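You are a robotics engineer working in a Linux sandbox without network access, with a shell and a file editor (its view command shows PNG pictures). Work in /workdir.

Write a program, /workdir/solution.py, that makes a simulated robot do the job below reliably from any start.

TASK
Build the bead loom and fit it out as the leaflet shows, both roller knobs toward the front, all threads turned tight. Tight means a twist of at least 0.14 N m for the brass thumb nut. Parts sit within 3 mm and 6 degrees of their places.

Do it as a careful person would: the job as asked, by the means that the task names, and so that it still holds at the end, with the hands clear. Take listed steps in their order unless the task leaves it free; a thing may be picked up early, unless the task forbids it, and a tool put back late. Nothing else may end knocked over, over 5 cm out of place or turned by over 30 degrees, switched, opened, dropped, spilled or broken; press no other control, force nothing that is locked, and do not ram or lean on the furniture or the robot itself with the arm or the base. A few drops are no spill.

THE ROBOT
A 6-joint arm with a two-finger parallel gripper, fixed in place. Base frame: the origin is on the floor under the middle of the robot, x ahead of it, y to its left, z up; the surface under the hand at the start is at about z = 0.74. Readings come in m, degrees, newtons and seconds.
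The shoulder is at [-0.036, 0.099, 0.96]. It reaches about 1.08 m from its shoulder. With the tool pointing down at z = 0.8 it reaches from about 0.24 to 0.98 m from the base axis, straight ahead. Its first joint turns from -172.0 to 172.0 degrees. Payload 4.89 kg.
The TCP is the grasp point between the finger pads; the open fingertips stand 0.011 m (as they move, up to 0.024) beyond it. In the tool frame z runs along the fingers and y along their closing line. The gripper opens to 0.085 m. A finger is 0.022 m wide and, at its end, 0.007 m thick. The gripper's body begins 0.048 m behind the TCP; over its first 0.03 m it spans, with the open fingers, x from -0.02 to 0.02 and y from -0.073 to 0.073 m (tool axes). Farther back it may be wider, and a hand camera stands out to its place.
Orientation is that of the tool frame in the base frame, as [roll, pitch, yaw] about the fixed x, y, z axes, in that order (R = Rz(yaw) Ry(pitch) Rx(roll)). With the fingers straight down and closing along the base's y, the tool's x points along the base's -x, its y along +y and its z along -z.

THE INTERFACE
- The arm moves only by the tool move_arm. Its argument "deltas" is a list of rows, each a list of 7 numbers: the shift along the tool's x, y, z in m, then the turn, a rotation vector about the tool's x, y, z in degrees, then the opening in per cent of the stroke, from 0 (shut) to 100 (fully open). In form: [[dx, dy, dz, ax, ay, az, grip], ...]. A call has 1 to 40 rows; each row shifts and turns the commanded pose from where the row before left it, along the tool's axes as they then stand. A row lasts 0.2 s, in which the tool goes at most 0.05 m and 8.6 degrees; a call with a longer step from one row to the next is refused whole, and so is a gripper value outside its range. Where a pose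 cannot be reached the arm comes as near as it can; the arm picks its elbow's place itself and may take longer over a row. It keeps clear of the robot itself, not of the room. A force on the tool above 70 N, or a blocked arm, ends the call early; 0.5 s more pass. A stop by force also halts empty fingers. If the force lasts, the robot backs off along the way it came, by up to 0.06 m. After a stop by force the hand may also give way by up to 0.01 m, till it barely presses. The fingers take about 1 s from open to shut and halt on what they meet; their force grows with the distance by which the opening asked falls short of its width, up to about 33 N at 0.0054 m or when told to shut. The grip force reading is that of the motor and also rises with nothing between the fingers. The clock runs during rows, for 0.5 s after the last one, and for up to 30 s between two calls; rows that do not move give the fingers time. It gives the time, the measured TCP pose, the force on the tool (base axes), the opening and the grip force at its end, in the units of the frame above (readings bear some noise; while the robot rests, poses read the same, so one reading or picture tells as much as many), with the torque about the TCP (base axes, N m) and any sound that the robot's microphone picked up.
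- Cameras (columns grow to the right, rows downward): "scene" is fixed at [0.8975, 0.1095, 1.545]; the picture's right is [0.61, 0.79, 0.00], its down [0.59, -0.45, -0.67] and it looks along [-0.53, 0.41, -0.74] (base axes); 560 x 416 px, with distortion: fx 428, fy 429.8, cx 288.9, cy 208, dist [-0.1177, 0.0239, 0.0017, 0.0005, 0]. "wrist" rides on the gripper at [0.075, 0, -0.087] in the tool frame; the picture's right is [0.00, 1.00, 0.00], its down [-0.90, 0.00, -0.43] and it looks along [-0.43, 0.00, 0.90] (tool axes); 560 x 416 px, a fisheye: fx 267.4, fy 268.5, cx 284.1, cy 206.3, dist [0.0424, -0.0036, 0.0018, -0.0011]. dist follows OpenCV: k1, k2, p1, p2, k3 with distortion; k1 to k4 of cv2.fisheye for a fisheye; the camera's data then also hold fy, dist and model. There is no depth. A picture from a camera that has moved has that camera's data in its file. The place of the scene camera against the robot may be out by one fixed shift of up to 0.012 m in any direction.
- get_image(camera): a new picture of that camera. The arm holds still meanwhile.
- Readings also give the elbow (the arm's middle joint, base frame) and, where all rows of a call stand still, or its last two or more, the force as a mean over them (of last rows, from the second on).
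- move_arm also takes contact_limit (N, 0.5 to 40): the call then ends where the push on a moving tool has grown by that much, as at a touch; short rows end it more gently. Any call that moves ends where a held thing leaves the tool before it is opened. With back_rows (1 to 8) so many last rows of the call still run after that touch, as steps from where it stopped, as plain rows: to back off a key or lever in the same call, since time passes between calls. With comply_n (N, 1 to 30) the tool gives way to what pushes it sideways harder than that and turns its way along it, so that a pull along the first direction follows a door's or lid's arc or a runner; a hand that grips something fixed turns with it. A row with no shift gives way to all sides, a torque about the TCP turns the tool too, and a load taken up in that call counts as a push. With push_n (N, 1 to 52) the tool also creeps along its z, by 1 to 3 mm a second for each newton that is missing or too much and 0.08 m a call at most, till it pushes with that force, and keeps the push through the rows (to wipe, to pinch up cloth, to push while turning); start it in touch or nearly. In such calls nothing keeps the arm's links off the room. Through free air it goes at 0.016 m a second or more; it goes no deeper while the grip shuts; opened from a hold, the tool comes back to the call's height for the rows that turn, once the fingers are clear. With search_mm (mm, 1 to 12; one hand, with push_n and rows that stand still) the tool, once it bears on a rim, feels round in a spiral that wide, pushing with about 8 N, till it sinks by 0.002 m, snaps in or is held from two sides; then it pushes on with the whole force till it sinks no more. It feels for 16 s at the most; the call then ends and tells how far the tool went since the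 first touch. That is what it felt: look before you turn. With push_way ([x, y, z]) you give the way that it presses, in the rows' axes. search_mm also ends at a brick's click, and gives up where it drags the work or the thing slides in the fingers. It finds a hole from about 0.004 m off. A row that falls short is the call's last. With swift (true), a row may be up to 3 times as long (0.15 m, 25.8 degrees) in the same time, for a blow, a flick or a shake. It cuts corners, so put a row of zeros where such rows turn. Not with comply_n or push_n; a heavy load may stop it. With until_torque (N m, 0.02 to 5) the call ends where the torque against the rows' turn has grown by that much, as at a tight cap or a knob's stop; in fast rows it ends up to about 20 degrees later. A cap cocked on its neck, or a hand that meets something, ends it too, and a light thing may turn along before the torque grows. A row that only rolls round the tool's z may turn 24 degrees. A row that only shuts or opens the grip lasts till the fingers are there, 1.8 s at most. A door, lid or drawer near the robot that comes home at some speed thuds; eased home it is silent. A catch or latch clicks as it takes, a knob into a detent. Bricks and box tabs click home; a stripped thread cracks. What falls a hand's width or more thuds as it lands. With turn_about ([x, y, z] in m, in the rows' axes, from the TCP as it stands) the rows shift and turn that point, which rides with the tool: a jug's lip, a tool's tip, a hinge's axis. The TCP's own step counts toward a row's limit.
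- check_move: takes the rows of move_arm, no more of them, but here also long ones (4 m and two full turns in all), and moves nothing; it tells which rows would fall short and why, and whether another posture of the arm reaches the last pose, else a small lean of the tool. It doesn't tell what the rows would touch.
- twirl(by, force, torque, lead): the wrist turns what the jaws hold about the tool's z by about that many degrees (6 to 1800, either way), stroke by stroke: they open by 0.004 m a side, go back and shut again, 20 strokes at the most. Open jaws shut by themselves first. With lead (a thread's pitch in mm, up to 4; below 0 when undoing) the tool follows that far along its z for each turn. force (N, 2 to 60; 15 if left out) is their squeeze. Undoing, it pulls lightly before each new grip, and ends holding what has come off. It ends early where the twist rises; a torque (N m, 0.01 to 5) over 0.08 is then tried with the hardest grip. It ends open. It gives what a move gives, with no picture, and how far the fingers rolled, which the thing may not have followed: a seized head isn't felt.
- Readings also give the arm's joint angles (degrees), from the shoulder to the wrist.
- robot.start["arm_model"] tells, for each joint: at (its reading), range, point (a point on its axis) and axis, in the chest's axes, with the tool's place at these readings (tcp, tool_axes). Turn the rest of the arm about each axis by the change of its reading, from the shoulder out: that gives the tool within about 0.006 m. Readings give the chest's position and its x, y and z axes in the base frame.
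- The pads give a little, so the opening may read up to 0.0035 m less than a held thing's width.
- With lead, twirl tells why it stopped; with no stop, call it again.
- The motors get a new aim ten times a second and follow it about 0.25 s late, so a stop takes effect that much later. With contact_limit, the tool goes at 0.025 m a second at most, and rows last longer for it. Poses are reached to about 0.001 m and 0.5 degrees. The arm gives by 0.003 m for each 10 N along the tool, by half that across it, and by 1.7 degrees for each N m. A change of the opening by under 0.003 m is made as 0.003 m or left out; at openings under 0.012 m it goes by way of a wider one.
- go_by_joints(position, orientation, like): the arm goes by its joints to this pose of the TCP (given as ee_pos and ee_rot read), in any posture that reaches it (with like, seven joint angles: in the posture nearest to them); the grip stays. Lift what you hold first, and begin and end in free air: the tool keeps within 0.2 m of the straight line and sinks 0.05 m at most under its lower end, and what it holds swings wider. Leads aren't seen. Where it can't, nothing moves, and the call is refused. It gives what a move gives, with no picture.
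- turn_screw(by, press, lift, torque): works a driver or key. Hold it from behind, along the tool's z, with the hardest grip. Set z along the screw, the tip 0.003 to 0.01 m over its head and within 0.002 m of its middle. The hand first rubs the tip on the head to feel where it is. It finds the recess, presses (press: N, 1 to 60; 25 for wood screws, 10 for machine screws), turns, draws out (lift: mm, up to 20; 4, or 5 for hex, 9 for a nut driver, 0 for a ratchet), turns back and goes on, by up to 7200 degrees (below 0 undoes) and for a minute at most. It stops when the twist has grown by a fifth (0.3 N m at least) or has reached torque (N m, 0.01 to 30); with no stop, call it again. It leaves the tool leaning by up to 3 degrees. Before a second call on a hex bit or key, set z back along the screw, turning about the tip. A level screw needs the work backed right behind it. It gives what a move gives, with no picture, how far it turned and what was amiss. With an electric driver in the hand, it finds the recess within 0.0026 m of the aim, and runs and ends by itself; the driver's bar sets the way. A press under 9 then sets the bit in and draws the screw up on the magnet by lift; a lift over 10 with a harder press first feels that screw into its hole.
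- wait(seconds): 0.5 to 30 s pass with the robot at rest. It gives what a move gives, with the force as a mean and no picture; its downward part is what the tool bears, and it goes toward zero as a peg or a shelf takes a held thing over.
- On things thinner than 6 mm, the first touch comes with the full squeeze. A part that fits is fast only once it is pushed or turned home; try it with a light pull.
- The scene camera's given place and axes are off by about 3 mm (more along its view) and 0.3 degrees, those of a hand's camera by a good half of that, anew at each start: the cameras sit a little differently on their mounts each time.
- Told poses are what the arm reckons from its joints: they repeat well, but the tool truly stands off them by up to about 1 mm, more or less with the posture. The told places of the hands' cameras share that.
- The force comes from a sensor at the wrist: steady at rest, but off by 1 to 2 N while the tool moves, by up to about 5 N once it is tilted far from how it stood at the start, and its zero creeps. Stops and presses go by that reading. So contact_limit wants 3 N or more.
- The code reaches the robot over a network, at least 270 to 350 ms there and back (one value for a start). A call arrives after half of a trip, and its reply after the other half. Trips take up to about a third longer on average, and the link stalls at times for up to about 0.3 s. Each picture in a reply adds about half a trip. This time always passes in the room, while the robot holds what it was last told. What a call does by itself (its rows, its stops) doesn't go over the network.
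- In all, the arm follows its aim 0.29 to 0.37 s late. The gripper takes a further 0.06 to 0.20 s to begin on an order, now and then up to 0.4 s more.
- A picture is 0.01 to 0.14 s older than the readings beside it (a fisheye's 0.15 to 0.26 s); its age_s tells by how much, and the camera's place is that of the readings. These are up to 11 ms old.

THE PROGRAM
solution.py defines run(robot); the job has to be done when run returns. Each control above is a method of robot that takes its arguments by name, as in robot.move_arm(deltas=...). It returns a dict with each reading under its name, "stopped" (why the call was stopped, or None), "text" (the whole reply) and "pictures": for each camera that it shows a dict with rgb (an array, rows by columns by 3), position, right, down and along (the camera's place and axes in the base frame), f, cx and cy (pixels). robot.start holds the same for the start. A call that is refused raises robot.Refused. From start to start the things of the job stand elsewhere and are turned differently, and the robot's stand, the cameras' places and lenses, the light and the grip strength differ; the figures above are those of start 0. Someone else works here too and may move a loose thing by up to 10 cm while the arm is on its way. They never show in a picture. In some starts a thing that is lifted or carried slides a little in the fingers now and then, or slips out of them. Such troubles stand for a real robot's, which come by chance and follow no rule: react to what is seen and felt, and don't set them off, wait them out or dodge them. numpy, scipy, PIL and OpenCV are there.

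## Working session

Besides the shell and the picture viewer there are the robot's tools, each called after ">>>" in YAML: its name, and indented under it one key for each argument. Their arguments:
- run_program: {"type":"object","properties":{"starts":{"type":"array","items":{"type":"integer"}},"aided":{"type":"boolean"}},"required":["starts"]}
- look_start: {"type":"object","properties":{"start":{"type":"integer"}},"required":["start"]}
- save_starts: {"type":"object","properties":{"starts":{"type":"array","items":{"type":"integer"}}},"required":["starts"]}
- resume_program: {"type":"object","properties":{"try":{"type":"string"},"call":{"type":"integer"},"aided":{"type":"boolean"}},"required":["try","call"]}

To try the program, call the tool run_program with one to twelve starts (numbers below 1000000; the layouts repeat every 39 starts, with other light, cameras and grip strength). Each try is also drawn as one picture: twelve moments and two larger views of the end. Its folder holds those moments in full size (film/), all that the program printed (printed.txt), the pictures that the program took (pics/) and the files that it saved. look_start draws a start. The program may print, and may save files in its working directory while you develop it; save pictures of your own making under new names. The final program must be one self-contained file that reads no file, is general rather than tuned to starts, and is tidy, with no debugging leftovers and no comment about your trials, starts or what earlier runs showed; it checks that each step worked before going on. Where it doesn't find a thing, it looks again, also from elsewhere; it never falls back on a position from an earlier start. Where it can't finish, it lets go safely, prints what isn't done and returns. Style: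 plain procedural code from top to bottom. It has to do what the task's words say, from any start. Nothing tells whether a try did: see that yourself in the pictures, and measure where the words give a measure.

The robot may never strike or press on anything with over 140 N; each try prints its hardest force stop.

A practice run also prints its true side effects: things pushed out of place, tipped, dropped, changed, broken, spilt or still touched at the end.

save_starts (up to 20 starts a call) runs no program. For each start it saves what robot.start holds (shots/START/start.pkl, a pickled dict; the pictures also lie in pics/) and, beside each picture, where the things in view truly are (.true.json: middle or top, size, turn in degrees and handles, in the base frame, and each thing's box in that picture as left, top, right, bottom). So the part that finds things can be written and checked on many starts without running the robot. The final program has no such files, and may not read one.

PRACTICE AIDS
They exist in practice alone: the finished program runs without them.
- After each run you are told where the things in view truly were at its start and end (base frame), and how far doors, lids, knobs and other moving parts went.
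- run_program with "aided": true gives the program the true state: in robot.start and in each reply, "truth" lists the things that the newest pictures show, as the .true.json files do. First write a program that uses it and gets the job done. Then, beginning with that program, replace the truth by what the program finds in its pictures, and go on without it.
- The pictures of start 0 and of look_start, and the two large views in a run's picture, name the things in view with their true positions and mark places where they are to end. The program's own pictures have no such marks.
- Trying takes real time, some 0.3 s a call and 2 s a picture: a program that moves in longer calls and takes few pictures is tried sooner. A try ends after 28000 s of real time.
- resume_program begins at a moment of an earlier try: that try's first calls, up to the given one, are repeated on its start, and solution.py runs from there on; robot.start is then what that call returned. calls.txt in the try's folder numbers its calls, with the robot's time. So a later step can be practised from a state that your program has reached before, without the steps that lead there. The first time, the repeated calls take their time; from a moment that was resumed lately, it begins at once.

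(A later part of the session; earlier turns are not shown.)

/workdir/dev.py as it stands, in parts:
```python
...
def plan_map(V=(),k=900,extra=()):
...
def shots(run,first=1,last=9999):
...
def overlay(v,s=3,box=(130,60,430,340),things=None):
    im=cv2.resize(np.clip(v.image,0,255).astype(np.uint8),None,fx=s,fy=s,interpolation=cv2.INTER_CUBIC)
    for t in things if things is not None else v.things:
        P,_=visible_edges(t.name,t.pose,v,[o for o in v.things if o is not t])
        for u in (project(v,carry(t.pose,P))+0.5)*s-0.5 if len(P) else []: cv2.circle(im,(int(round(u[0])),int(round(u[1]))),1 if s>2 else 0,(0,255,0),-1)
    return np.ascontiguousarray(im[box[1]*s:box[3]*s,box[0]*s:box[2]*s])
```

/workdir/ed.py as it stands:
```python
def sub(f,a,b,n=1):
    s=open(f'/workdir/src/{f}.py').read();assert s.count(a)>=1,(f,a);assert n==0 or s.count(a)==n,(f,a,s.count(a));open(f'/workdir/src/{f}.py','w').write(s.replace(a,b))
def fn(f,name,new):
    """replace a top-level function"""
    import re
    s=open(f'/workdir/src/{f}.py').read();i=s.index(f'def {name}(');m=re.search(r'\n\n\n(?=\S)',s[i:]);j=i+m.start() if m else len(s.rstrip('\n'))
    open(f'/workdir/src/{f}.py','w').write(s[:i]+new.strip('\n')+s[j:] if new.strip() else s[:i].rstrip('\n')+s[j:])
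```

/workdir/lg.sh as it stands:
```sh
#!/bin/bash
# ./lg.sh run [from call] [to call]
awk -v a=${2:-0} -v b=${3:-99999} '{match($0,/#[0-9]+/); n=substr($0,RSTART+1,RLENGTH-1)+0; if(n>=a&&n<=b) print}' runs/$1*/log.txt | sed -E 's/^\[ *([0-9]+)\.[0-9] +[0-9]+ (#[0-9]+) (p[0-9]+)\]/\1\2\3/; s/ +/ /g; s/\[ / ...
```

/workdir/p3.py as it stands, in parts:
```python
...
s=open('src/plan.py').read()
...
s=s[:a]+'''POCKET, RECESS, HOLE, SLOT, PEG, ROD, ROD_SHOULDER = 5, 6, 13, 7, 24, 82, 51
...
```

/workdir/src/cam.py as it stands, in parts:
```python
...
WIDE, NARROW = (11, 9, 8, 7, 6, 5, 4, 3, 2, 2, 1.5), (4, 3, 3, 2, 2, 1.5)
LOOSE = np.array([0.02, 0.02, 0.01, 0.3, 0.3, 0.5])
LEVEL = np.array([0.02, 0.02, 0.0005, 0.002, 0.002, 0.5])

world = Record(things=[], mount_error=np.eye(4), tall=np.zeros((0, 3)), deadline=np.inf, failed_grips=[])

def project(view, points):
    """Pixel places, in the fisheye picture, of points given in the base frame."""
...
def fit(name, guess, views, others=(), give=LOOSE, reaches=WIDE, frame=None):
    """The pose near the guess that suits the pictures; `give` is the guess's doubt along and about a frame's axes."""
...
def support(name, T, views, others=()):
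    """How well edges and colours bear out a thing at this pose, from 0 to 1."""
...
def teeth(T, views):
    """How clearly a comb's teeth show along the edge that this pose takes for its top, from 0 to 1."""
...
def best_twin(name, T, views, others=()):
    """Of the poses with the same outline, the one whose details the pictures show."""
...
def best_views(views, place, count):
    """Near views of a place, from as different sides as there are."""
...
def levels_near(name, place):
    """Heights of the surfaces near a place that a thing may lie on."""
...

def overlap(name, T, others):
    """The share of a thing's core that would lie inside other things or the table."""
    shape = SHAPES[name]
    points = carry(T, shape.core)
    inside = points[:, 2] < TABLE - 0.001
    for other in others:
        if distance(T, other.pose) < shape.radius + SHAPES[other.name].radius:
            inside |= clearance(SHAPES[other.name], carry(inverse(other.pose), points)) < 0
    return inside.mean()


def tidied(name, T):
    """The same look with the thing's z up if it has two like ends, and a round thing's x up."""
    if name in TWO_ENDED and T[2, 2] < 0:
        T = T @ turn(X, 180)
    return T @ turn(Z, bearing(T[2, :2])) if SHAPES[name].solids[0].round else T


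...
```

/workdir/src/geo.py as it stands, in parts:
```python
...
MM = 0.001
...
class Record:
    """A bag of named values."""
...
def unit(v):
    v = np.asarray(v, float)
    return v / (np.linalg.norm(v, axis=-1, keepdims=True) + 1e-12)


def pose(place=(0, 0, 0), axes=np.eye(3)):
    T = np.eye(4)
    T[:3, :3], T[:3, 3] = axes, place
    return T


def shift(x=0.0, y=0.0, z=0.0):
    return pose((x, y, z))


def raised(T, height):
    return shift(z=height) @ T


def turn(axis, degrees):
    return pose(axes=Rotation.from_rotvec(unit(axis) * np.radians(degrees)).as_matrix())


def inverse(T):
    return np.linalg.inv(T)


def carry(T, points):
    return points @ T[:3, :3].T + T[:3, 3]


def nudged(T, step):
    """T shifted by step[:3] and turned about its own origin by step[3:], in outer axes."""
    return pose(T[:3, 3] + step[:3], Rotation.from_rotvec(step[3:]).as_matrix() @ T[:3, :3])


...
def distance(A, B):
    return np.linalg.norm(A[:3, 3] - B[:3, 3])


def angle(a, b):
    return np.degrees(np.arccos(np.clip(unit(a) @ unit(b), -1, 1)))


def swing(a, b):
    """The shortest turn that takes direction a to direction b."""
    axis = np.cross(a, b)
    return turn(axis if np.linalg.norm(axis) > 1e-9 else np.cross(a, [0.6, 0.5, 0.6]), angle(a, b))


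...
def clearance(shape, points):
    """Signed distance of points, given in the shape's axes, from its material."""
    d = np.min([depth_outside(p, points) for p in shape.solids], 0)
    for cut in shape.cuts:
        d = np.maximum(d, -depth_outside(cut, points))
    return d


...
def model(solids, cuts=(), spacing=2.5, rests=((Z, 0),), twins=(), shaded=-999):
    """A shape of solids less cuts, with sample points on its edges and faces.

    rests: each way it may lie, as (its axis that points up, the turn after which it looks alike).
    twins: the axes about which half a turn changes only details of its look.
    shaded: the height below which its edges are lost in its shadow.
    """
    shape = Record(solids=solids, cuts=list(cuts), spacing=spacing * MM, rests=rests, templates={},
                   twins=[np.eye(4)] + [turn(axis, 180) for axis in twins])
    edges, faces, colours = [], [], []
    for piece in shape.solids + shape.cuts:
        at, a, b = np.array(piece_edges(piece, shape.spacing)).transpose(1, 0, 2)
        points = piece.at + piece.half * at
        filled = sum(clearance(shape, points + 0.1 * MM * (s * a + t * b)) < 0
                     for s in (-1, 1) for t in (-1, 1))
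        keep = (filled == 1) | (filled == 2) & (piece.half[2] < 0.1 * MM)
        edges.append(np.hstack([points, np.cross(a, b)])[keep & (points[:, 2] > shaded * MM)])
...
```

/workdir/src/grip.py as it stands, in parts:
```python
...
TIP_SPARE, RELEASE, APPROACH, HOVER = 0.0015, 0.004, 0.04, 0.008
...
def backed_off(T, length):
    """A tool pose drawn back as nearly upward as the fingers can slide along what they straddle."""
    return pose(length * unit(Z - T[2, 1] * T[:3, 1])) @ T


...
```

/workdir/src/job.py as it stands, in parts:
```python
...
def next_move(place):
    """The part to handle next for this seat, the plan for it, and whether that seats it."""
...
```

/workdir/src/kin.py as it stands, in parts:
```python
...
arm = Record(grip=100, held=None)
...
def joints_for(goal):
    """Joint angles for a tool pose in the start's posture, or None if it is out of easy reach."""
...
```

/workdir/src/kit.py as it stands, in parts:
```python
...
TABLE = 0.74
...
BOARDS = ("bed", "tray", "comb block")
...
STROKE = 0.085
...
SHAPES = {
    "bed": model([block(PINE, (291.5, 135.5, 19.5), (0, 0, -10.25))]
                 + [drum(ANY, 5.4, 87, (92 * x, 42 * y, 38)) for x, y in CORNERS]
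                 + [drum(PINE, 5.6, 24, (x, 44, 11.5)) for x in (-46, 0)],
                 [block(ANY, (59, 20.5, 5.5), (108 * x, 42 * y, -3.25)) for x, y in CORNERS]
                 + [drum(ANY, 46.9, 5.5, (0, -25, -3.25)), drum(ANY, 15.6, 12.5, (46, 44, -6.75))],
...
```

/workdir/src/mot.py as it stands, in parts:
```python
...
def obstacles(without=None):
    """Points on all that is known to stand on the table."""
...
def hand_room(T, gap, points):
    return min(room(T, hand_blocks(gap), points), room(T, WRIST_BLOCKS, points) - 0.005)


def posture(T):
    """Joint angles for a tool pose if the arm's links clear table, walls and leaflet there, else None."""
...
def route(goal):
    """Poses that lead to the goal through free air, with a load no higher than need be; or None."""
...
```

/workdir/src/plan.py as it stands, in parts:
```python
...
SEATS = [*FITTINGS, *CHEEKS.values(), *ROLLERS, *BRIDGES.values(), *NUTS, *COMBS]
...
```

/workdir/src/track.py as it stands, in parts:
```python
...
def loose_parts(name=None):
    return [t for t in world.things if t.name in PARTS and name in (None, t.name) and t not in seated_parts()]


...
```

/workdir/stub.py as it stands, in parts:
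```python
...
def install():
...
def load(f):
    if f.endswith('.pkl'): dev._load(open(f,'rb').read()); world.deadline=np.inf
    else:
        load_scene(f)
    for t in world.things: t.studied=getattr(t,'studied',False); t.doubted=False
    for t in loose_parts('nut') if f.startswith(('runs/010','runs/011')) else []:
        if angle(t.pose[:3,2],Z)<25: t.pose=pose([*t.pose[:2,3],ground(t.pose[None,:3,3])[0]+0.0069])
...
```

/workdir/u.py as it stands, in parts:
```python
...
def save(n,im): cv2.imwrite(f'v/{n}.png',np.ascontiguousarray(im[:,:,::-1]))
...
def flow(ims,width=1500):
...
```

```bash
cd /workdir && cat > t38.py <<'E'
from dev import *
S=shots('020_start48',87,110)
def crop(v,p,r=36,s=5,things=()):
    u=project(v,p).astype(int); b=(max(0,u[0]-r),max(0,u[1]-r),u[0]+r,u[1]+r)
    return overlay(v,s,b,things)
p=np.array([.4188,.7016,.746])
ims=[crop(S[k],p,24,7) for k in range(104,109)]+[crop(S[k],carry(S[k].tool,np.array([0,0,.02])),42,4) for k in (89,109)]+[crop(S[110],np.array([.4145,.5707,.84]),42,4),crop(S[90],np.array([.415,.6544,.84]),42,4)]
save('a',flow(ims,1400))
E
python3 t38.py
```

```text
(no output)
```

View /workdir/v/a.png

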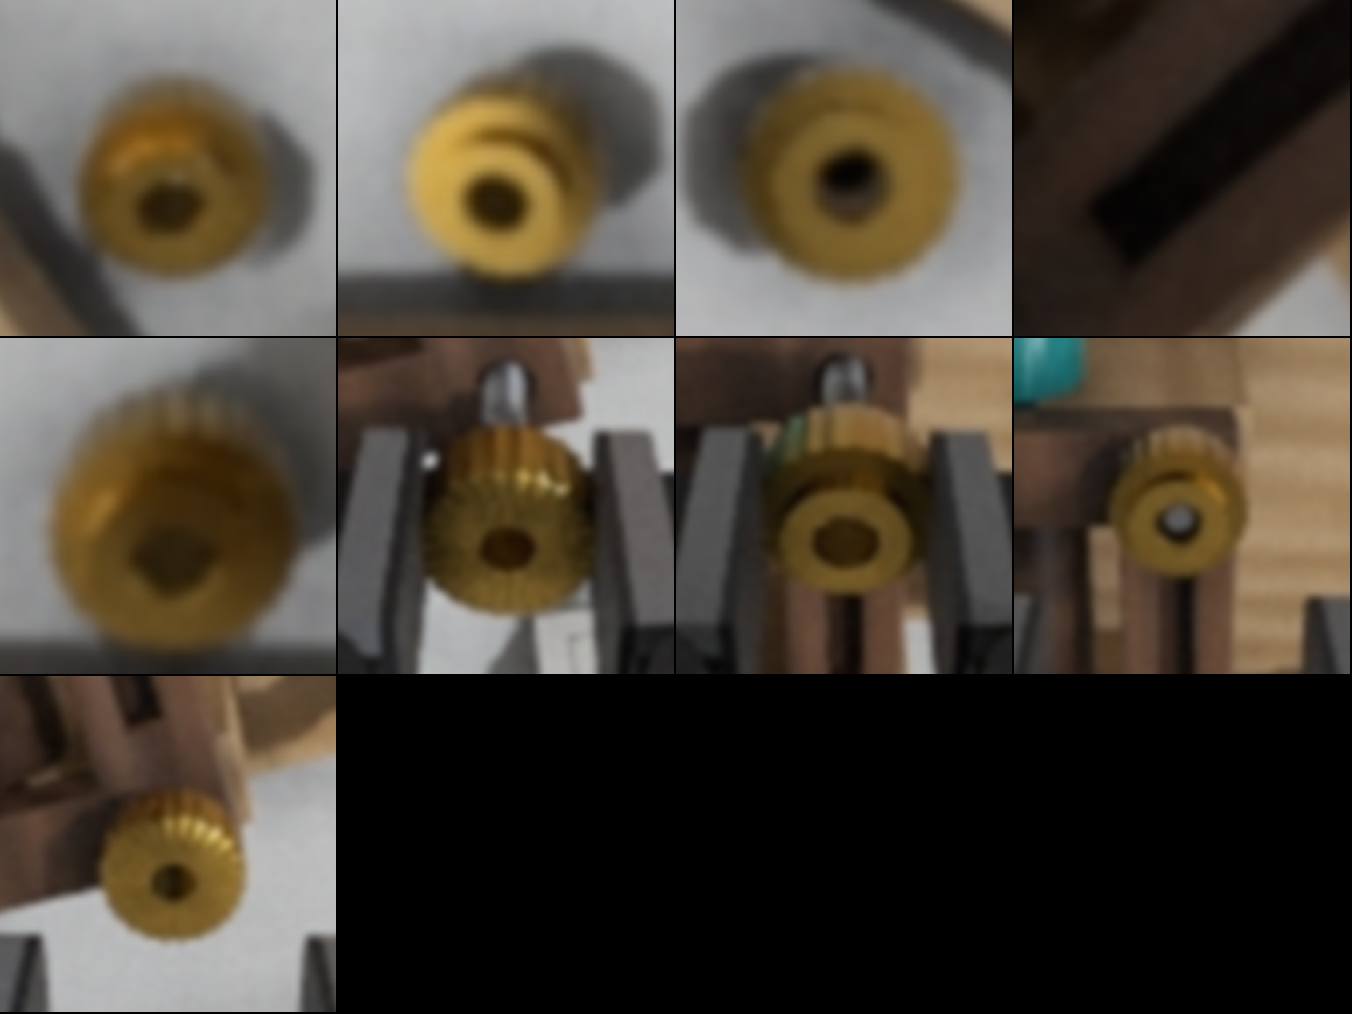

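```bash
cd /workdir && ./lg.sh 020_start47 190 270 | grep -v "off aim" | cut -c1-190; ./lg.sh 020_start41 0 999 | grep -B8 -A12 "has slid" | cut -c1-190
```

```text
486#190p62 loom .57 [-. -.2 .1 .2 -. -.6]
486#190p62 seated cheek .41 [.2 .3 . -2.1 -6.2 2.5]
486#190p62 CHECKPOINT 7 rss 440 cpu 102
486#190p62 PLAN False cheek [.1661 .6078 .75 ] -.47 .057 [. -24.8862 -6.4165] lean 30 60 [.1608 .5133 .7794]
504#198p66 close cheek [.8121 .8121] [-.3427 -.4384 -.9715] 90
504#198p66 PLAN False cheek [.1657 .6074 .749 ] -.27 .057 [. -24.8862 -6.4165] lean 30 60 [.1608 .5133 .7794]
504#198p66 SETBACK there is no free way for the arm
532#210p70 PLAN False cheek [.1657 .6074 .749 ] -.27 .057 [. -24.8862 -6.4165] lean 30 60 [.1608 .5133 .7794]
532#210p70 SETBACK there is no free way for the arm
552#221p74 review loom .71 [.6 -.1 -.2 .1 .1 -.3]
552#221p74 seat cheek [.13 .09 .16 .2 .2 ] [2.1 -1. -3.6 85.7 115.2 63. ]
577#230p78 PLAN False cheek [.1657 .6074 .749 ] -.27 .057 [. -24.8862 -6.4165] lean 30 60 [.1614 .5132 .7794]
577#230p78 SETBACK there is no free way for the arm
600#242p82 review loom .72 [-.2 .1 -.1 . .1 -.2]
600#242p82 seat cheek [.13 .09 .14 .15 .18] [2.2 -1.2 -4. 90.2 113.5 53. ]
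620#250p86 PLAN False cheek [.1657 .6074 .749 ] -.27 .057 [. -24.8862 -6.4165] lean 30 60 [.1612 .5133 .7794]
620#250p86 SETBACK there is no free way for the arm
642#261p90 review loom .72 [.2 -.3 -.1 .1 .1 . ]
642#261p90 seat cheek [.12 .08 .13 .14 .15] [2. -1.2 -4.8 53.9 97.2 56.2]
660#269p94 PLAN False cheek [.1657 .6074 .749 ] -.27 .057 [. -24.8862 -6.4165] lean 30 60 [.1614 .513 .7794]
660#269p94 SETBACK there is no free way for the arm
620#250p69 PLAN False bridge [.0257 .2824 .7543] 3.86 .02 [-16.5 5.565 20.7688] lean 15 15 [.0558 .449 .7539]
645#258p72 off aim [.5 1.6 -1.9 -.4 -6.3 3.5]
646#260p73 close bridge [.65 .65] [.2811 -.3279 .0109] 0
646#260p73 PLAN False bridge [.0259 .282 .7543] 3.86 .02 [-16.5 5.565 20.7688] lean 15 15 [.0558 .449 .7539]
654#262p74 pick bridge .69 [-.4 -. .1 -.2 -.2 1.4]
654#262p74 twins [.69 .68]
659#264p74 gap .02 .02 [-1. .5 -.7 1.2 .2 .3]
672#268p75 hold bridge [.69 .65 .19 .21 .37 .27 .26 .69 .69 .25 .33 .31 .62 .43] [-.4 -.2 -.1 -.6 .7 .8]
672#268p75 SETBACK the bridge has slid in the fingers
709#285p79 found bridge .70 [.0564 .4498 .7541] 0
709#285p79 PLAN True bridge [.0564 .4498 .7541] 3.96 .02 [-16.5 . 21.4236] lean 0 0 [.5237 .4368 .8246]
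730#292p82 off aim [.6 1.1 1.4 1.5 .9 -1.7]
731#294p83 close bridge [.7399 .7405] [-.0679 -.0469 .1897] 0
731#294p83 PLAN True bridge [.0563 .4497 .7543] 3.97 .02 [-16.5 . 21.4236] lean 0 0 [.5237 .4368 .8246]
738#296p84 pick bridge .69 [-.2 -.6 .1 -1.1 .2 -2. ]
738#296p84 twins [.69 .68]
743#298p84 gap .02 .02 [.1 -.3 -. .1 1.9 -.1]
749#301p85 hold bridge [.63 .62 .38 .29 .38 .31 .63 .63 .63 .28 .61 .63 .53 .37] [-.1 -.2 -.1 -.5 -1.7 -.5]
749#301p85 loom .61 [.2 1.6 -.2 .3 -.6 -.3]
757#303p85 lowered [-.3 -.9 -.4 -1.5 1.1 -4.4] [.3, .0, .3]
761#306p86 loom .62 [-.3 . -. .1 -.8 .3]
```

```bash
cd /workdir && cat > t39.py <<'E'
from stub import *
load('runs/020_start47/state190.pkl'); fake=install()
place=[s for s in SEATS if not s.done][0]
th=loose_parts('cheek')[0]; th.pose=nudged(th.pose,np.r_[-.3427e-3,-.4384e-3,-.9715e-3,0,0,0])
thing,plan,seats=next_move(place)
G=thing.pose@plan.grasp; B=backed_off(G,APPROACH)
arm.grip=min(100,100*(plan.width+2*plan.slack)/STROKE)
print(plan.width,plan.slack,G, np.degrees(joints_for(B)))
pts=obstacles()
for h in np.arange(0,0.2,0.02):
    T=backed_off(G,h); T2=raised(B,h)
    print(round(h,2),posture(T) is not None,posture(T2) is not None,joints_for(T2) is not None,round(hand_room(T2,0.085,pts),4),round(hand_room(T2,arm.grip*STROKE/100,pts),4))
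print(route(B) is not None)
arm.gap=0.085
print(route(B) is not None)
save('a',plan_map())
E
python3 t39.py
```

```text
0.057 0.004 [[-0.4344  0.8654  0.2496  0.169 ]
 [ 0.7466  0.501  -0.4376  0.602 ]
 [-0.5038 -0.0038 -0.8638  0.7739]
 [ 0.      0.      0.      1.    ]] [ 75.1921  41.095   82.867  101.3745 110.6904 139.2246]
0.0 True True True -0.0008 0.0058
0.02 True True True 0.0027 0.0093
0.04 True True True 0.0096 0.0128
0.06 True True True 0.015 0.015
0.08 True True True 0.015 0.015
0.1 True True True 0.015 0.015
0.12 True True True 0.015 0.015
0.14 True True True 0.015 0.015
0.16 True True True 0.015 0.015
0.18 True True True 0.015 0.015
True
False
```

```bash
cd /workdir && for r in runs/01[4-9]_*; do echo $r; grep -h -i "twirl\|nut lowered\|turned" $r/log.txt | cut -c1-100 | head -${N:-14}; done 2>/dev/null | head -90; ./lg.sh 020_start40 285 323 | cut -c1-130
```

```text
runs/014_start15
[ 494.6  1611 #185 p64]    nut lowered [-0.7 -0.2 12.9  2.9  2.8 -6.3] [1.2, 1.3, 1.6]
[ 524.0  1889 #186 p64]    twirl [   -0.6    -1.4    15.7   -10.8   220.8 -1088.4] the grip shut on 
[ 551.9  2011 #198 p67]    nut lowered [-0.3 -0.2  8.1 -0.1  0.4  1.7] [0.5, 0.3, 1.2]
[ 568.9  2109 #199 p67]    twirl [   -0.1     0.      5.2    22.5    93.4 -3135. ] the grip shut on 
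runs/014_start19
[ 423.7  1409 #151 p52]    nut lowered [-0.2  0.2  8.   0.8 -7.8 -1.1] [0.3, 0.6, 0.5]
[ 445.1  1531 #152 p52]    twirl [ -0.3  -0.4   5.1   1.2  -2.4 348. ] the grip shut on nothing time
[ 471.9  1626 #164 p55]    nut lowered [ 0.2 -0.2  9.  -3.2  2.5 -5.2] [1.0, 0.6, 1.0]
[ 493.4  1832 #165 p55]    twirl [   1.    -0.4    6.2  -16.7   17.3 1038.3] the grip shut on nothin
runs/014_start27
[ 333.5  1214 #118 p43]    nut lowered [ 0.6 -0.3  9.   1.9 -4.2 -2.5] [-0.6, 0.6, 1.2]
[ 354.5  1340 #119 p43]    twirl [   0.5    0.     5.9   -1.    24.  1576.8] the grip shut on nothin
[ 380.9  1415 #131 p46]    nut lowered [ 0.4 -0.4  8.4 -4.2  0.6  4.5] [-0.4, 0.0, 0.7]
[ 400.6  1522 #132 p46]    twirl [   0.4   -0.5    5.3   19.5   88.5 2092.2] the grip shut on nothin
runs/014_start7
runs/015_start19
runs/016_start19
runs/017_start19
runs/018_start19
runs/019_start19
[ 611.8  1936 #198 p5] twirl time: 611.8 | ee_pos: [0.6959, -0.0315, 0.8541] | ee_rot: [-180.0, -0.2
774#285p83 loom .64 [-.2 .2 -. -.2 .1 .6]
774#285p83 seated bridge .64 [.2 -.5 -.4 -.2 3.9 -6.1]
774#285p83 CHECKPOINT 12 rss 443 cpu 125
774#285p83 PLAN True nut [.7427 .4869 .7549] 3.11 .022 [-. -. 20.8364] lean 0 0 [.3384 .3584 .837 ]
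783#287p84 pick nut .58 [-.1 .4 -. -. .1 -. ]
783#287p84 twins [.58 .37]
788#289p84 gap .0216 .022 [-.6 1.1 .2 .9 -2.4 3.7]
797#292p85 hold nut [.54 .55 .29 .3 .13 .26 .54 .55 .55 .53 .31 .27 .54 .5 ] [-. -.1 -. -.3 .1 -. ]
797#292p85 loom .73 [.3 -.5 . .1 -.1 1.4]
802#294p85 lowered [-.4 -.4 -.6 2.6 1.8 1. ] [-1.1, -1.6, 1.5]
806#297p86 loom .73 [-.3 -.1 -.1 .2 . -3.5]
806#297p86 seated nut .63 [-.3 .4 .8 17.3 -1.5 -. ]
821#301p86 turned 330 .0 [.04, .1, .0] [.1, -1.1, 5.8]
831#303p86 turned 660 .0 [.0, .13, .03] [.8, 3.1, 5.1]
844#305p86 turned 990 .0 [.09, .13, .01] [1.2, 1.7, 5.1]
855#307p86 turned 1320 .0 [.2, .24, .02] [.2, -.5, 3.2]
866#309p86 turned 1650 .0 [.05, .13, .01] [-.7, -.9, 6.2]
877#311p86 turned 1981 .0 [.06, .04, .0] [.0, -.9, 3.8]
885#313p86 turned 2160 .08 [.05, .23, -.1] [2.1, .1, .4]
887#314p86 turned 2164 .1 [.0, .05, .13] [.4, -.2, 2.7]
888#315p86 turned 2168 .1 [.1, .14, .13] [-.4, -1.3, 6.6]
889#316p86 turned 2172 .19 [.19, .11, .22] [.6, -1.3, 3.4]
890#317p86 turned 2176 .16 [.06, .03, .19] [-.2, -.7, 6.1]
891#318p86 turned 2180 .16 [.11, .09, .19] [.8, -.4, 3.1]
892#319p86 turned 2184 .21 [.05, .06, .24] [.3, -.7, 5.5]
897#322p87 loom .59 [-.4 -.3 .2 .2 -.2 -4. ]
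897#322p87 seated nut .67 [-.2 -. 2. .6 -4.6 -. ]
897#322p87 CHECKPOINT 13 rss 443 cpu 129
897#322p87 PLAN True nut [.6907 .4871 .7549] 3.11 .022 [-. . 20.8364] lean 0 0 [.4141 .3919 .8371]
907#323p87 off aim [1.4 -4.3 -1.8 1.7 5.1 -16.1]
```

```bash
cd /workdir && for r in 40 41 43 45 48; do echo $r; grep -h "turned" runs/020_start$r/log.txt | head -22 | sed -E 's/^\[ *([0-9.]+) +([0-9]+) #[0-9]+ p[0-9]+\] +turned/\1 \2/; s/0\././g' | paste -sd'|' | cut -c1-1500; done; tail -22 runs/019_start19/log.txt | cut -c1-330
```

```text
40
821.2 3162 330 .0 [.04, .1, .0] [.1, -1.1, 5.8]|831.5 3405 660 .0 [.0, .13, .03] [.8, 3.1, 5.1]|844.4 3715 990 .0 [.09, .13, .01] [1.2, 1.7, 5.1]|855.5 3892 1320 .0 [.2, .24, .02] [.2, -.5, 3.2]|866.1 4026 1650 .0 [.05, .13, .01] [-.7, -.9, 6.2]|877.1 4221 1981 .0 [.06, .04, .0] [.0, -.9, 3.8]|885.9 4364 2160 .08 [.05, .23, -.1] [2.1, .1, .4]|887.0 4378 2164 .1 [.0, .05, .13] [.4, -.2, 2.7]|888.2 4395 2168 .1 [.1, .14, .13] [-.4, -1.3, 6.6]|889.4 4412 2172 .19 [.19, .11, .22] [.6, -1.3, 3.4]|89.5 4430 2176 .16 [.06, .03, .19] [-.2, -.7, 6.1]|891.7 4446 2180 .16 [.11, .09, .19] [.8, -.4, 3.1]|892.9 4466 2184 .21 [.05, .06, .24] [.3, -.7, 5.5]
41
1097.3 5959 330 .0 [.1, .1, .02] [-.3, 3.3, 3.7]|1109.0 6160 660 .0 [.03, .08, .02] [-2.3, .4, 5.0]|1119.6 6358 990 .0 [.18, .2, .02] [-4.4, 1.9, 4.2]|1132.0 6605 1319 .0 [.19, .22, .02] [-4.6, 1.8, 4.5]|1144.8 6853 1649 .0 [.15, .21, .01] [-2.6, .4, 4.3]|1155.1 7049 1978 .0 [.07, .11, .02] [-4.7, 2.4, 4.3]|1163.7 7199 2166 .08 [.12, -.02, -.04] [4.5, 2.6, -1.1]|1164.9 7222 2170 .07 [.12, .03, .09] [4.0, .3, 3.7]|1166.0 7243 2174 .07 [.16, .03, .09] [3.3, -.3, 4.2]|1167.2 7265 2178 .11 [.15, .03, .13] [3.1, -.7, 6.1]|1168.3 7287 2182 .14 [.16, .05, .16] [3.0, -.5, 6.6]|1169.4 7308 2187 .14 [.18, .06,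 .16] [3.4, -.2, 4.1]|117.5 7332 2191 .17 [.1, .04, .19] [1.4, -3.6, 6.6]|1171.6 7355 2195 .16 [.07, .09, .18] [1.6, -3.1, 4.3]|1172.8 7379 2199 .1 [.07, .17, .12] [2.0, -2.6, 3.9]|1173.9 7404 2203 .06 [.1, .07, .08] [2.0, -2.5, 4.7]|1175.1 7431 2212 .08 [.13, .13, -.03] [1.8, .4, -.4]|1176.2 7451 2216 .08 [.08, .13, .1] [.7, -.8, 2.1]|1177.4 7472 2220 .09 [.09, .12, .11] [.1, -1.3, 5.2]|1178.5 7494 2224 .09 [.15, .09, .11] [.2, -1.5, 4.4]|1179.7 7516 2228 .12 [.06, .09, .14] [.2, -1.2, 4.5]|118.8 7538 2232 .16 [.07, .08, .18] [.1, -1.2, 4.8]
43
886.6 3845 330 .0 [.02, .06, .03] [.4, -4.4, 5.4]|899.7 4036 660 .0 [.11, .01, .04] [.6, -4.3, 5.3]|91.5 4246 989 .0 [-.08, -.03, .03] [.2, -3.2, 4.6]|921.3 4405 1318 .0 [-.07, .0, .03] [.6, -2.7, 2.4]|932.4 4606 1648 .0 [-.01, -.01, .03] [1.4, -3.8, 4.8]|944.0 4834 1977 .0 [.01, -.05, .03] [1.9, -7.0, 5.0]|953.3 4984 2159 .08 [.02, .08, -.06] [.6, -.2, -.5]|954.4 5006 2163 .11 [-.01, .03, .13] [-.6, -1.2, 4.5]|955.6 5029 2167 .08 [-.06, .02, .1] [-.7, -.6, 3.6]|956.7 5050 2171 .1 [-.03, -.01, .12] [-.5, -.7, 4.5]|957.9 5067 2175 .13 [.0, .02, .15] [-.2, -1.0, 4.6]|959.0 5087 2179 .15 [-.02, .04, .17] [-.2, -.8, 4.7]|96.2 5113 2183 .13 [-.09, .03, .15] [.0, -1.0, 4.6]|961.4 5150 2188 .12 [-.02, -.01, .14] [.7, -3.3, 4.9]|962.5 5190 2192 .08 [-.09, -.01, .1] [.5, -3.7, 5.4]|963.7 5231 2196 .04 [-.16, -.03, .06] [.9, -2.8, 3.5]|965.0 5291 2215 .08 [.09, .1, -.08] [.3, -.5, .0]|966.2 5327 2219 .13 [.01, .02, .15] [-.4, -1.7, 5.0]|967.3 5382 2224 .12 [.01, .1, .14] [1.0, -4.2, 5.2]|968.5 5434 2228 .11 [-.1, .02, .13] [-.3, -3.7, 5.7]|969.7 5484 2232 .1 [-.02, .02, .12] [.4, -3.6, 4.0]|97.9 5530 2236 .12 [.04, -.04, .14] [-.3, -3.0, 2.6]
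45
802.5 3587 330 .0 [-.1, .12, .03] [-1.6, -3.8, 3.3]|814.0 3833 660 .0 [.03, .1, .01] [.4, -1.8, 5.0]|824.1 4018 990 .0 [-.04, .11, .02] [.3, -1.3, 4.7]|833.9 4150 1320 .0 [.04, .04, .02] [.1, -.3, 2.8]|844.6 4349 1650 .0 [.04, .05, .02] [-.5, -.4, 4.9]|854.8 4473 1980 .0 [.03, .08, .02] [-2.3, 1.8, 5.7]|863.1 4599 2165 .08 [.06, .05, -.13] [-.2, .3, .7]|864.3 4622 2169 .13 [-.01, .06, .14] [.2, -.5, .6]|865.4 4644 2173 .14 [-.05, .02, .15] [-.1, -.7, 4.4]|866.5 4662 2177 .11 [-.05, .08, .12] [.6, -.4, 4.2]|867.6 4696 2181 .07 [.05, .1, .08] [-.1, -1.2, 4.5]|868.8 4750 2185 .04 [.0, .14, .05] [-.1, -.9, 4.9]|87.0 4804 2195 .08 [-.07, .01, -.12] [-1.2, -1.6, 1.7]|871.1 4847 2199 .0 [-.07, .15, .01] [-.2, -1.8, 5.0]|872.3 4891 2203 .08 [.08, .08, -.12] [.7, -.7, 1.0]|873.4 4926 2207 .07 [-.11, .05, .08] [.4, -.5, 4.2]|874.5 4974 2211 .11 [-.1, .04, .12] [-.2, -1.1, 5.2]|875.7 5025 2216 .12 [-.05, .06, .13] [-.1, -2.8, 4.8]|876.8 5074 2220 .09 [.01, .05, .1] [-.6, -1.5, 4.9]|878.0 5116 2224 .07 [-.03, .1, .08] [-.3, -1.5, 5.0]|879.1 5159 2228 .11 [.0, .12, .12] [.1, -2.1, 5.3]|88.2 5216 2232 .11 [.0, .17, .12] [-.2, -1.4, 4.9]
48
77.5 3148 330 .0 [.01, .16, .03] [-1.8, 3.1, 4.0]|78.7 3371 659 .0 [-.08, .11, .01] [-1.0, -.2, 4.5]|791.0 3578 989 .0 [-.13, .06, .02] [-1.3, -.2, 4.6]|803.4 3840 1318 .0 [-.03, .1, .01] [-.9, -.7, 4.5]|813.2 3972 1648 .0 [-.08, .12, .02] [.2, -.6, 4.6]|824.0 4118 1978 .0 [-.04, .04, .02] [-1.0, -.5, 5.5]|833.4 4301 2160 .08 [-.06, .19, -.13] [.9, .8, .3]|834.7 4325 2164 .19 [-.09, .18, .19] [.3, -1.0, 5.3]|835.9 4348 2168 .26 [-.04, .09, .26] [.4, -.6, 4.8]
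[ 507.2  1161 #176 p4] pick nut 0.71 [-0.3  0.1  0.  -0.  -0.  -0.1]
[ 513.3  1176 #178 p4]    gap 0.0216 0.022 [-1.1  0.   0.  -3.3  2.1 -0.8]
[ 517.8  1196 #181 p5] hold nut [0.61 0.61 0.26 0.27 0.14 0.22 0.61 0.61 0.61 0.61 0.24 0.29 0.61 0.58] [-0.2  0.  -0.2  0.3  0.1 -0. ]
[ 517.8  1196 #181 p5] loom 0.79 [ 0.1 -0.5 -0.  -0.1  0.1 -1.6]
[ 524.0  1222 #183 p5]    lowered [-0.5 -0.2 -0.1 -1.9  1.4  4.6] [0.5, 0.7, 1.2]
[ 529.0  1247 #184 p5] regrip [-0.2909 -0.4003  0.0175] j6 -165.0 [0.1, 0.3, 0.9] [-0.23, 0.1, 0.02] 0.0212 None None
[ 533.5  1294 #185 p5] roll [-0.1909 -0.2003 -0.7825] j6 164.9 [-1.1, 0.5, 5.0] [-0.15, 0.06, 0.01] 0.0212 None None
[ 539.1  1324 #186 p5] regrip [-0.0909 -0.3003 -1.2825] j6 -164.7 [-1.3, -2.2, 1.6] [-0.08, 0.05, -0.02] 0.0212 None None
[ 545.4  1387 #187 p5] roll [ 0.0091 -0.2003 -2.4825] j6 164.9 [-2.0, -2.5, 5.4] [0.06, 0.19, 0.02] 0.0212 None None
[ 551.0  1416 #188 p5] regrip [-0.0909 -0.0003 -1.3825] j6 -164.8 [-1.2, -1.3, 1.2] [-0.21, 0.07, -0.02] 0.0216 None None
[ 557.3  1482 #189 p5] roll [-0.0909 -0.0003 -2.2825] j6 165.1 [-2.6, -2.0, 5.3] [0.0, 0.12, 0.0] 0.0216 None None
[ 562.8  1510 #190 p5] regrip [-0.0909  0.0997 -1.0825] j6 -164.7 [-1.3, -1.2, 0.2] [-0.2, 0.04, 0.02] 0.0212 None None
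[ 567.3  1553 #191 p5] roll [ 0.0091  0.1997 -1.9825] j6 165.1 [-2.1, -0.9, 2.9] [-0.22, 0.11, 0.01] 0.0212 None None
[ 573.1  1578 #192 p5] regrip [ 0.0091 -0.0003 -1.0825] j6 -165.1 [0.6, 0.2, 0.9] [-0.08, 0.11, -0.03] 0.0212 None None
[ 578.5  1643 #193 p5] roll [-0.1909  0.2997 -1.9825] j6 165.1 [-0.5, 0.8, 4.9] [-0.14, 0.24, 0.0] 0.0212 None None
[ 584.2  1674 #194 p5] regrip [ 0.2091  0.0997 -1.4825] j6 -165.1 [0.9, 1.1, 1.3] [-0.05, 0.11, 0.01] 0.0216 None None
[ 588.8  1729 #195 p5] roll [ 0.0091 -0.0003 -2.7825] j6 165.1 [-1.2, 0.7, 6.2] [-0.08, 0.06, -0.01] 0.0216 None None
[ 594.6  1765 #196 p5] regrip [ 0.2091  0.0997 -1.1825] j6 -164.9 [0.1, 1.0, 1.2] [-0.09, -0.04, 0.0] 0.0212 None None
[ 596.9  1793 #197 p5] roll [-0.0909  0.0997 -1.4825] j6 -45.0 [0.9, 0.5, 2.6] [-0.04, 0.15, 0.0] 0.0212 None None
[ 611.8  1936 #198 p5] twirl time: 611.8 | ee_pos: [0.6959, -0.0315, 0.8541] | ee_rot: [-180.0, -0.2, 125.9] | contact_force: [0.3, 0.5, 0.7] | mean force: [0.32, 0.7, 0.72] | torque: [-0.08, 0.01, -0.01] | finger_gap: 0.032 | grip_force: 0.0 | joint angles: [-15.0, 29.4, 0.0, 97.2, 126.4, 89.9, 39.1] | elbow: [0.2629, -0.0467, 
[ 615.5  1950 #201 p6] loom 0.79 [-0.1  0.5 -0.  -0.   0.   0.1]
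[ 615.5  1950 #201 p6] seated nut 0.65 [ -0.2   0.2   1.2 -18.5  -8.4   0. ]
```

```bash
cd /workdir && cp -r src src_020 && python3 - <<'E'
import json,glob
Z=set()
for f in glob.glob('/workdir/shots/*/pics/000_scene.true.json'):
    d=json.load(open(f)); d=d if isinstance(d,list) else d.get('things',d)
    for t in d: Z.add((t['name'],t['tilt'] if t['tilt']<20 else '>20',t['centre'][2] if t['tilt']<3 else ''))
import itertools
for n,g in itertools.groupby(sorted(Z,key=str),key=lambda x:x[0]): print(n,[x[1:] for x in g])
E
cat > e5.py <<'E'
from ed import *
sub('geo','''    twins: the axes about which half a turn changes only details of its look.''','''    twins: the axes, through its first solid, about which half a turn changes only details of its look.''')
sub('geo','''twins=[np.eye(4)] + [turn(axis, 180) for axis in twins])''','''twins=[np.eye(4)] + [turn_at(solids[0].at, axis, 180) for axis in twins])''')
sub('geo','''def inverse(T):''','''def turn_at(place, axis, degrees):
    return pose(place) @ turn(axis, degrees) @ pose(-place)


def inverse(T):''')
sub('cam','failed_grips=[])','failed_grips=[], failed_spots=[])')
fn('cam','overlap','''
def overlap(name, T, others):
    """The share of a thing's core that would lie inside other things or the table; all, if it shares a comb's teeth."""
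    shape = SHAPES[name]
    points = carry(T, shape.core)
    inside = points[:, 2] < TABLE - 0.001
    for other in others:
        if distance(T, other.pose) < shape.radius + SHAPES[other.name].radius:
            inside |= clearance(SHAPES[other.name], carry(inverse(other.pose), points)) < 0
            inside |= name == other.name == "comb" and distance(T @ shift(z=0.01), other.pose @ shift(z=0.01)) < 0.012
    return inside.mean()
''')
fn('cam','examine','''
def plausibility(name, T, others):
    """From 0 to 1: the less, the more a thing at this pose would float, or sink into the ground or other things."""
    points = carry(T, SHAPES[name].points)
    afloat = points[:, 2].min() - max(levels_near(name, T[:3, 3])) - 0.004
    sunk = np.percentile(ground(points, ["tray"], -2 * MM) - points[:, 2], 97) - 0.0012
    return np.clip([1 - 4 * overlap(name, T, others), 1 - 20 * afloat, 1 - 250 * sunk], [0, 0.5, 0.5], 1).prod()


def examine(name, guess, views, others, reaches=WIDE):
    """Fit a rough pose freely and as lying level; give the likelier, as a thing with its score."""
    shape = SHAPES[name]
    views = best_views(views, guess[:3, 3], 5)
    if name in ("bed", "tray"):
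        T = fit(name, guess, views, others, LEVEL * [1, 1, 0.2, 0.2, 0.2, 1], reaches)
        T = best_twin(name, T, views, others)
        return Record(name=name, pose=T, score=support(name, T, views, others))
    T = fit(name, guess, views, others, LOOSE, reaches)
    T = fit(name, best_twin(name, T, views, others), views, others, reaches=(3, 2, 1.5))
    score = support(name, T, views, others) * plausibility(name, T, others)
    k = np.abs(T[2, :3]).argmax()
    up = T[:3, k] * np.sign(T[2, k])
    if shape.solids[0].round and k < 2:
        up = unit(Z - T[2, 2] * T[:3, 2])
    if angle(up, Z) < 12:
        level = pose(T[:3, 3], swing(up, Z)[:3, :3] @ T[:3, :3])
        level = fit(name, level, views, others, LEVEL * [1, 1, 6, 1, 1, 1], (3, 2, 1.5))
        drop = min(carry(level, shape.points)[:, 2].min() - np.array(levels_near(name, T[:3, 3])), key=abs)
        resting = -0.006 < drop < 0.0025
        if resting:
            level = fit(name, raised(level, -drop), views, others, LEVEL * [1, 1, 0.2, 1, 1, 1], (3, 2, 1.5))
        level_score = support(name, level, views, others) * plausibility(name, level, others)
        unpropped = resting and np.radians(angle(up, Z)) * shape.radius < 0.003
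        if level_score > (0.7 if unpropped else 0.96) * score:
            T, score = level, (score + level_score) / 2
    score *= teeth(T, views) if name == "comb" else 1
    return Record(name=name, pose=tidied(name, T), score=score, studied=False, doubted=False)
''')
fn('mot','ground','''
def ground(points, boards=BOARDS, margin=MM):
    """The height of the table, or of the board on it, under each point."""
    heights = np.full(points.shape[:-1], TABLE)
    for thing in world.things:
        if thing.name in boards:
            board = SHAPES[thing.name].solids[0]
            over = np.all(np.abs(carry(inverse(thing.pose), points)[..., :2]) < board.half[:2] + margin, -1)
            heights = np.maximum(heights, over * (thing.pose[2, 3] + board.at[2] + board.half[2]))
    return heights
''')
E
python3 e5.py; cat t30.py | head -30; ls runs | head -70 | tr '\n' ' '
```

```text
bead loom bed [(0, 0.791)]
blue thread spool [('>20', ''), (0, 0.766)]
brass thumb nut [('>20', ''), (0, 0.747), (0, 0.755), (15, '')]
loom bridge [(0, 0.754), (11, ''), (14, ''), (7, ''), (8, ''), (9, '')]
loom cheek [('>20', ''), (0, 0.771), (0, 0.779)]
red thread spool [('>20', ''), (0, 0.766)]
seed bead tin [('>20', ''), (0, 0.753), (0, 0.761), (15, ''), (16, ''), (17, ''), (18, ''), (19, '')]
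warp comb [('>20', ''), (0, 0.751), (0, 0.759), (0, 0.761), (13, ''), (14, ''), (15, ''), (16, ''), (19, '')]
warp roller [(2, 0.76), (3, '')]
yellow needle case [(0, 0.778)]
from stub import *
load('so/014_start19_16.pkl'); place=SEATS[16]
t=[t for t in loose_parts('comb')]
for c in t: print(c.pose[:3,3], angle(c.pose[:3,2],Z))
c=min(t,key=lambda c:angle(c.pose[:3,2],Z)); goal=seat_pose(place)
g=grasps(c,goal,place); print(len(g))
for m,A,w in g[:6]:
    T=goal@A
    print(round(m,2),A[:3,3]*1e3,w,room_to_work(T,w,RELEASE,.04,obstacles(c)))
    for gap in (w,w+.008):
        for o in world.things:
            r=[room(T,hand_blocks(gap)[k:k+1],carry(o.pose,SHAPES[o.name].points),False) for k in range(11)]
            if min(r)<0.004 and o is not c: print('    ',gap,o.name,np.round(np.array(r)*1e3,1))
    break
for f,k in (('so/011_start24_15.pkl',15),('so/014_start7_15.pkl',15)):
    load(f);place=SEATS[k]; n=loose_parts('nut')[0]; print(f,n.pose[:3,3],angle(n.pose[:3,2],Z),np.hypot(*n.pose[:2,3]))
002_start1 004_start0 005_start0 006_start13 006_start23 006_start33 006_start35 006_start5 006_start8 007_start0 008_start0 009_start0 009_start14 009_start18 009_start27 010_start14 011_start16 011_start21 011_start24 011_start37 011_start4 011_start8 012_start27 013_start15 013_start27 014_start15 014_start19 014_start27 014_start7 015_start19 016_start19 017_start19 018_start19 019_start19 020_start40 020_start41 020_start42 020_start43 020_start45 020_start47 020_start48 
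```

```bash
cd /workdir && ls && wc -l src/* && cat mk.sh && cat ed.py
```

```text
__pycache__
base.py
dev.py
e1.py
e2.py
e3.py
e4.py
e5.py
ed.py
fit0.pkl
geo_meas.py
lg.sh
meas.py
mk.sh
mon.txt
o1.txt
o2.txt
p1.py
p2.py
p3.py
p4.py
p5.py
p6.py
p7.py
p8.py
p9.py
pics
runs
sheet.py
shots
so
solution.py
solution_014.py
src
src_020
start0
stub.py
stuball.sh
t1.py
t10.py
t11.py
t12.py
t13.py
t14.py
t15.py
t16.py
t17.py
t18.py
t19.py
t2.py
t20.py
t21.py
t22.py
t23.py
t24.py
t25.py
t26.py
t3.py
t30.py
t31.py
t32.py
t33.py
t34.py
t35.py
t36.py
t37.py
t38.py
t39.py
t4.py
t5.py
t6.py
t7.py
t8.py
t9.py
texcal.pkl
tr.py
u.py
v
    1 src/ORDER
  471 src/cam.py
   63 src/devlog.py
  239 src/geo.py
  154 src/grip.py
  406 src/job.py
   66 src/kin.py
   75 src/kit.py
  161 src/look.py
  182 src/mot.py
   45 src/mot0.py
   82 src/plan.py
  144 src/track.py
 2089 total
#!/bin/bash
# ./mk.sh [run call]
cd /workdir; for f in $(cat src/ORDER) devlog; do cat src/$f.py; done > solution.py; [ -n "$2" ] && echo "RESUME = ('$1', $2)" >> solution.py; python3 -m py_compile solution.py
def sub(f,a,b,n=1):
    s=open(f'/workdir/src/{f}.py').read();assert s.count(a)>=1,(f,a);assert n==0 or s.count(a)==n,(f,a,s.count(a));open(f'/workdir/src/{f}.py','w').write(s.replace(a,b))
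def fn(f,name,new):
    """replace a top-level function"""
    import re
    s=open(f'/workdir/src/{f}.py').read();i=s.index(f'def {name}(');m=re.search(r'\n\n\n(?=\S)',s[i:]);j=i+m.start() if m else len(s.rstrip('\n'))
    open(f'/workdir/src/{f}.py','w').write(s[:i]+new.strip('\n')+s[j:] if new.strip() else s[:i].rstrip('\n')+s[j:])
```

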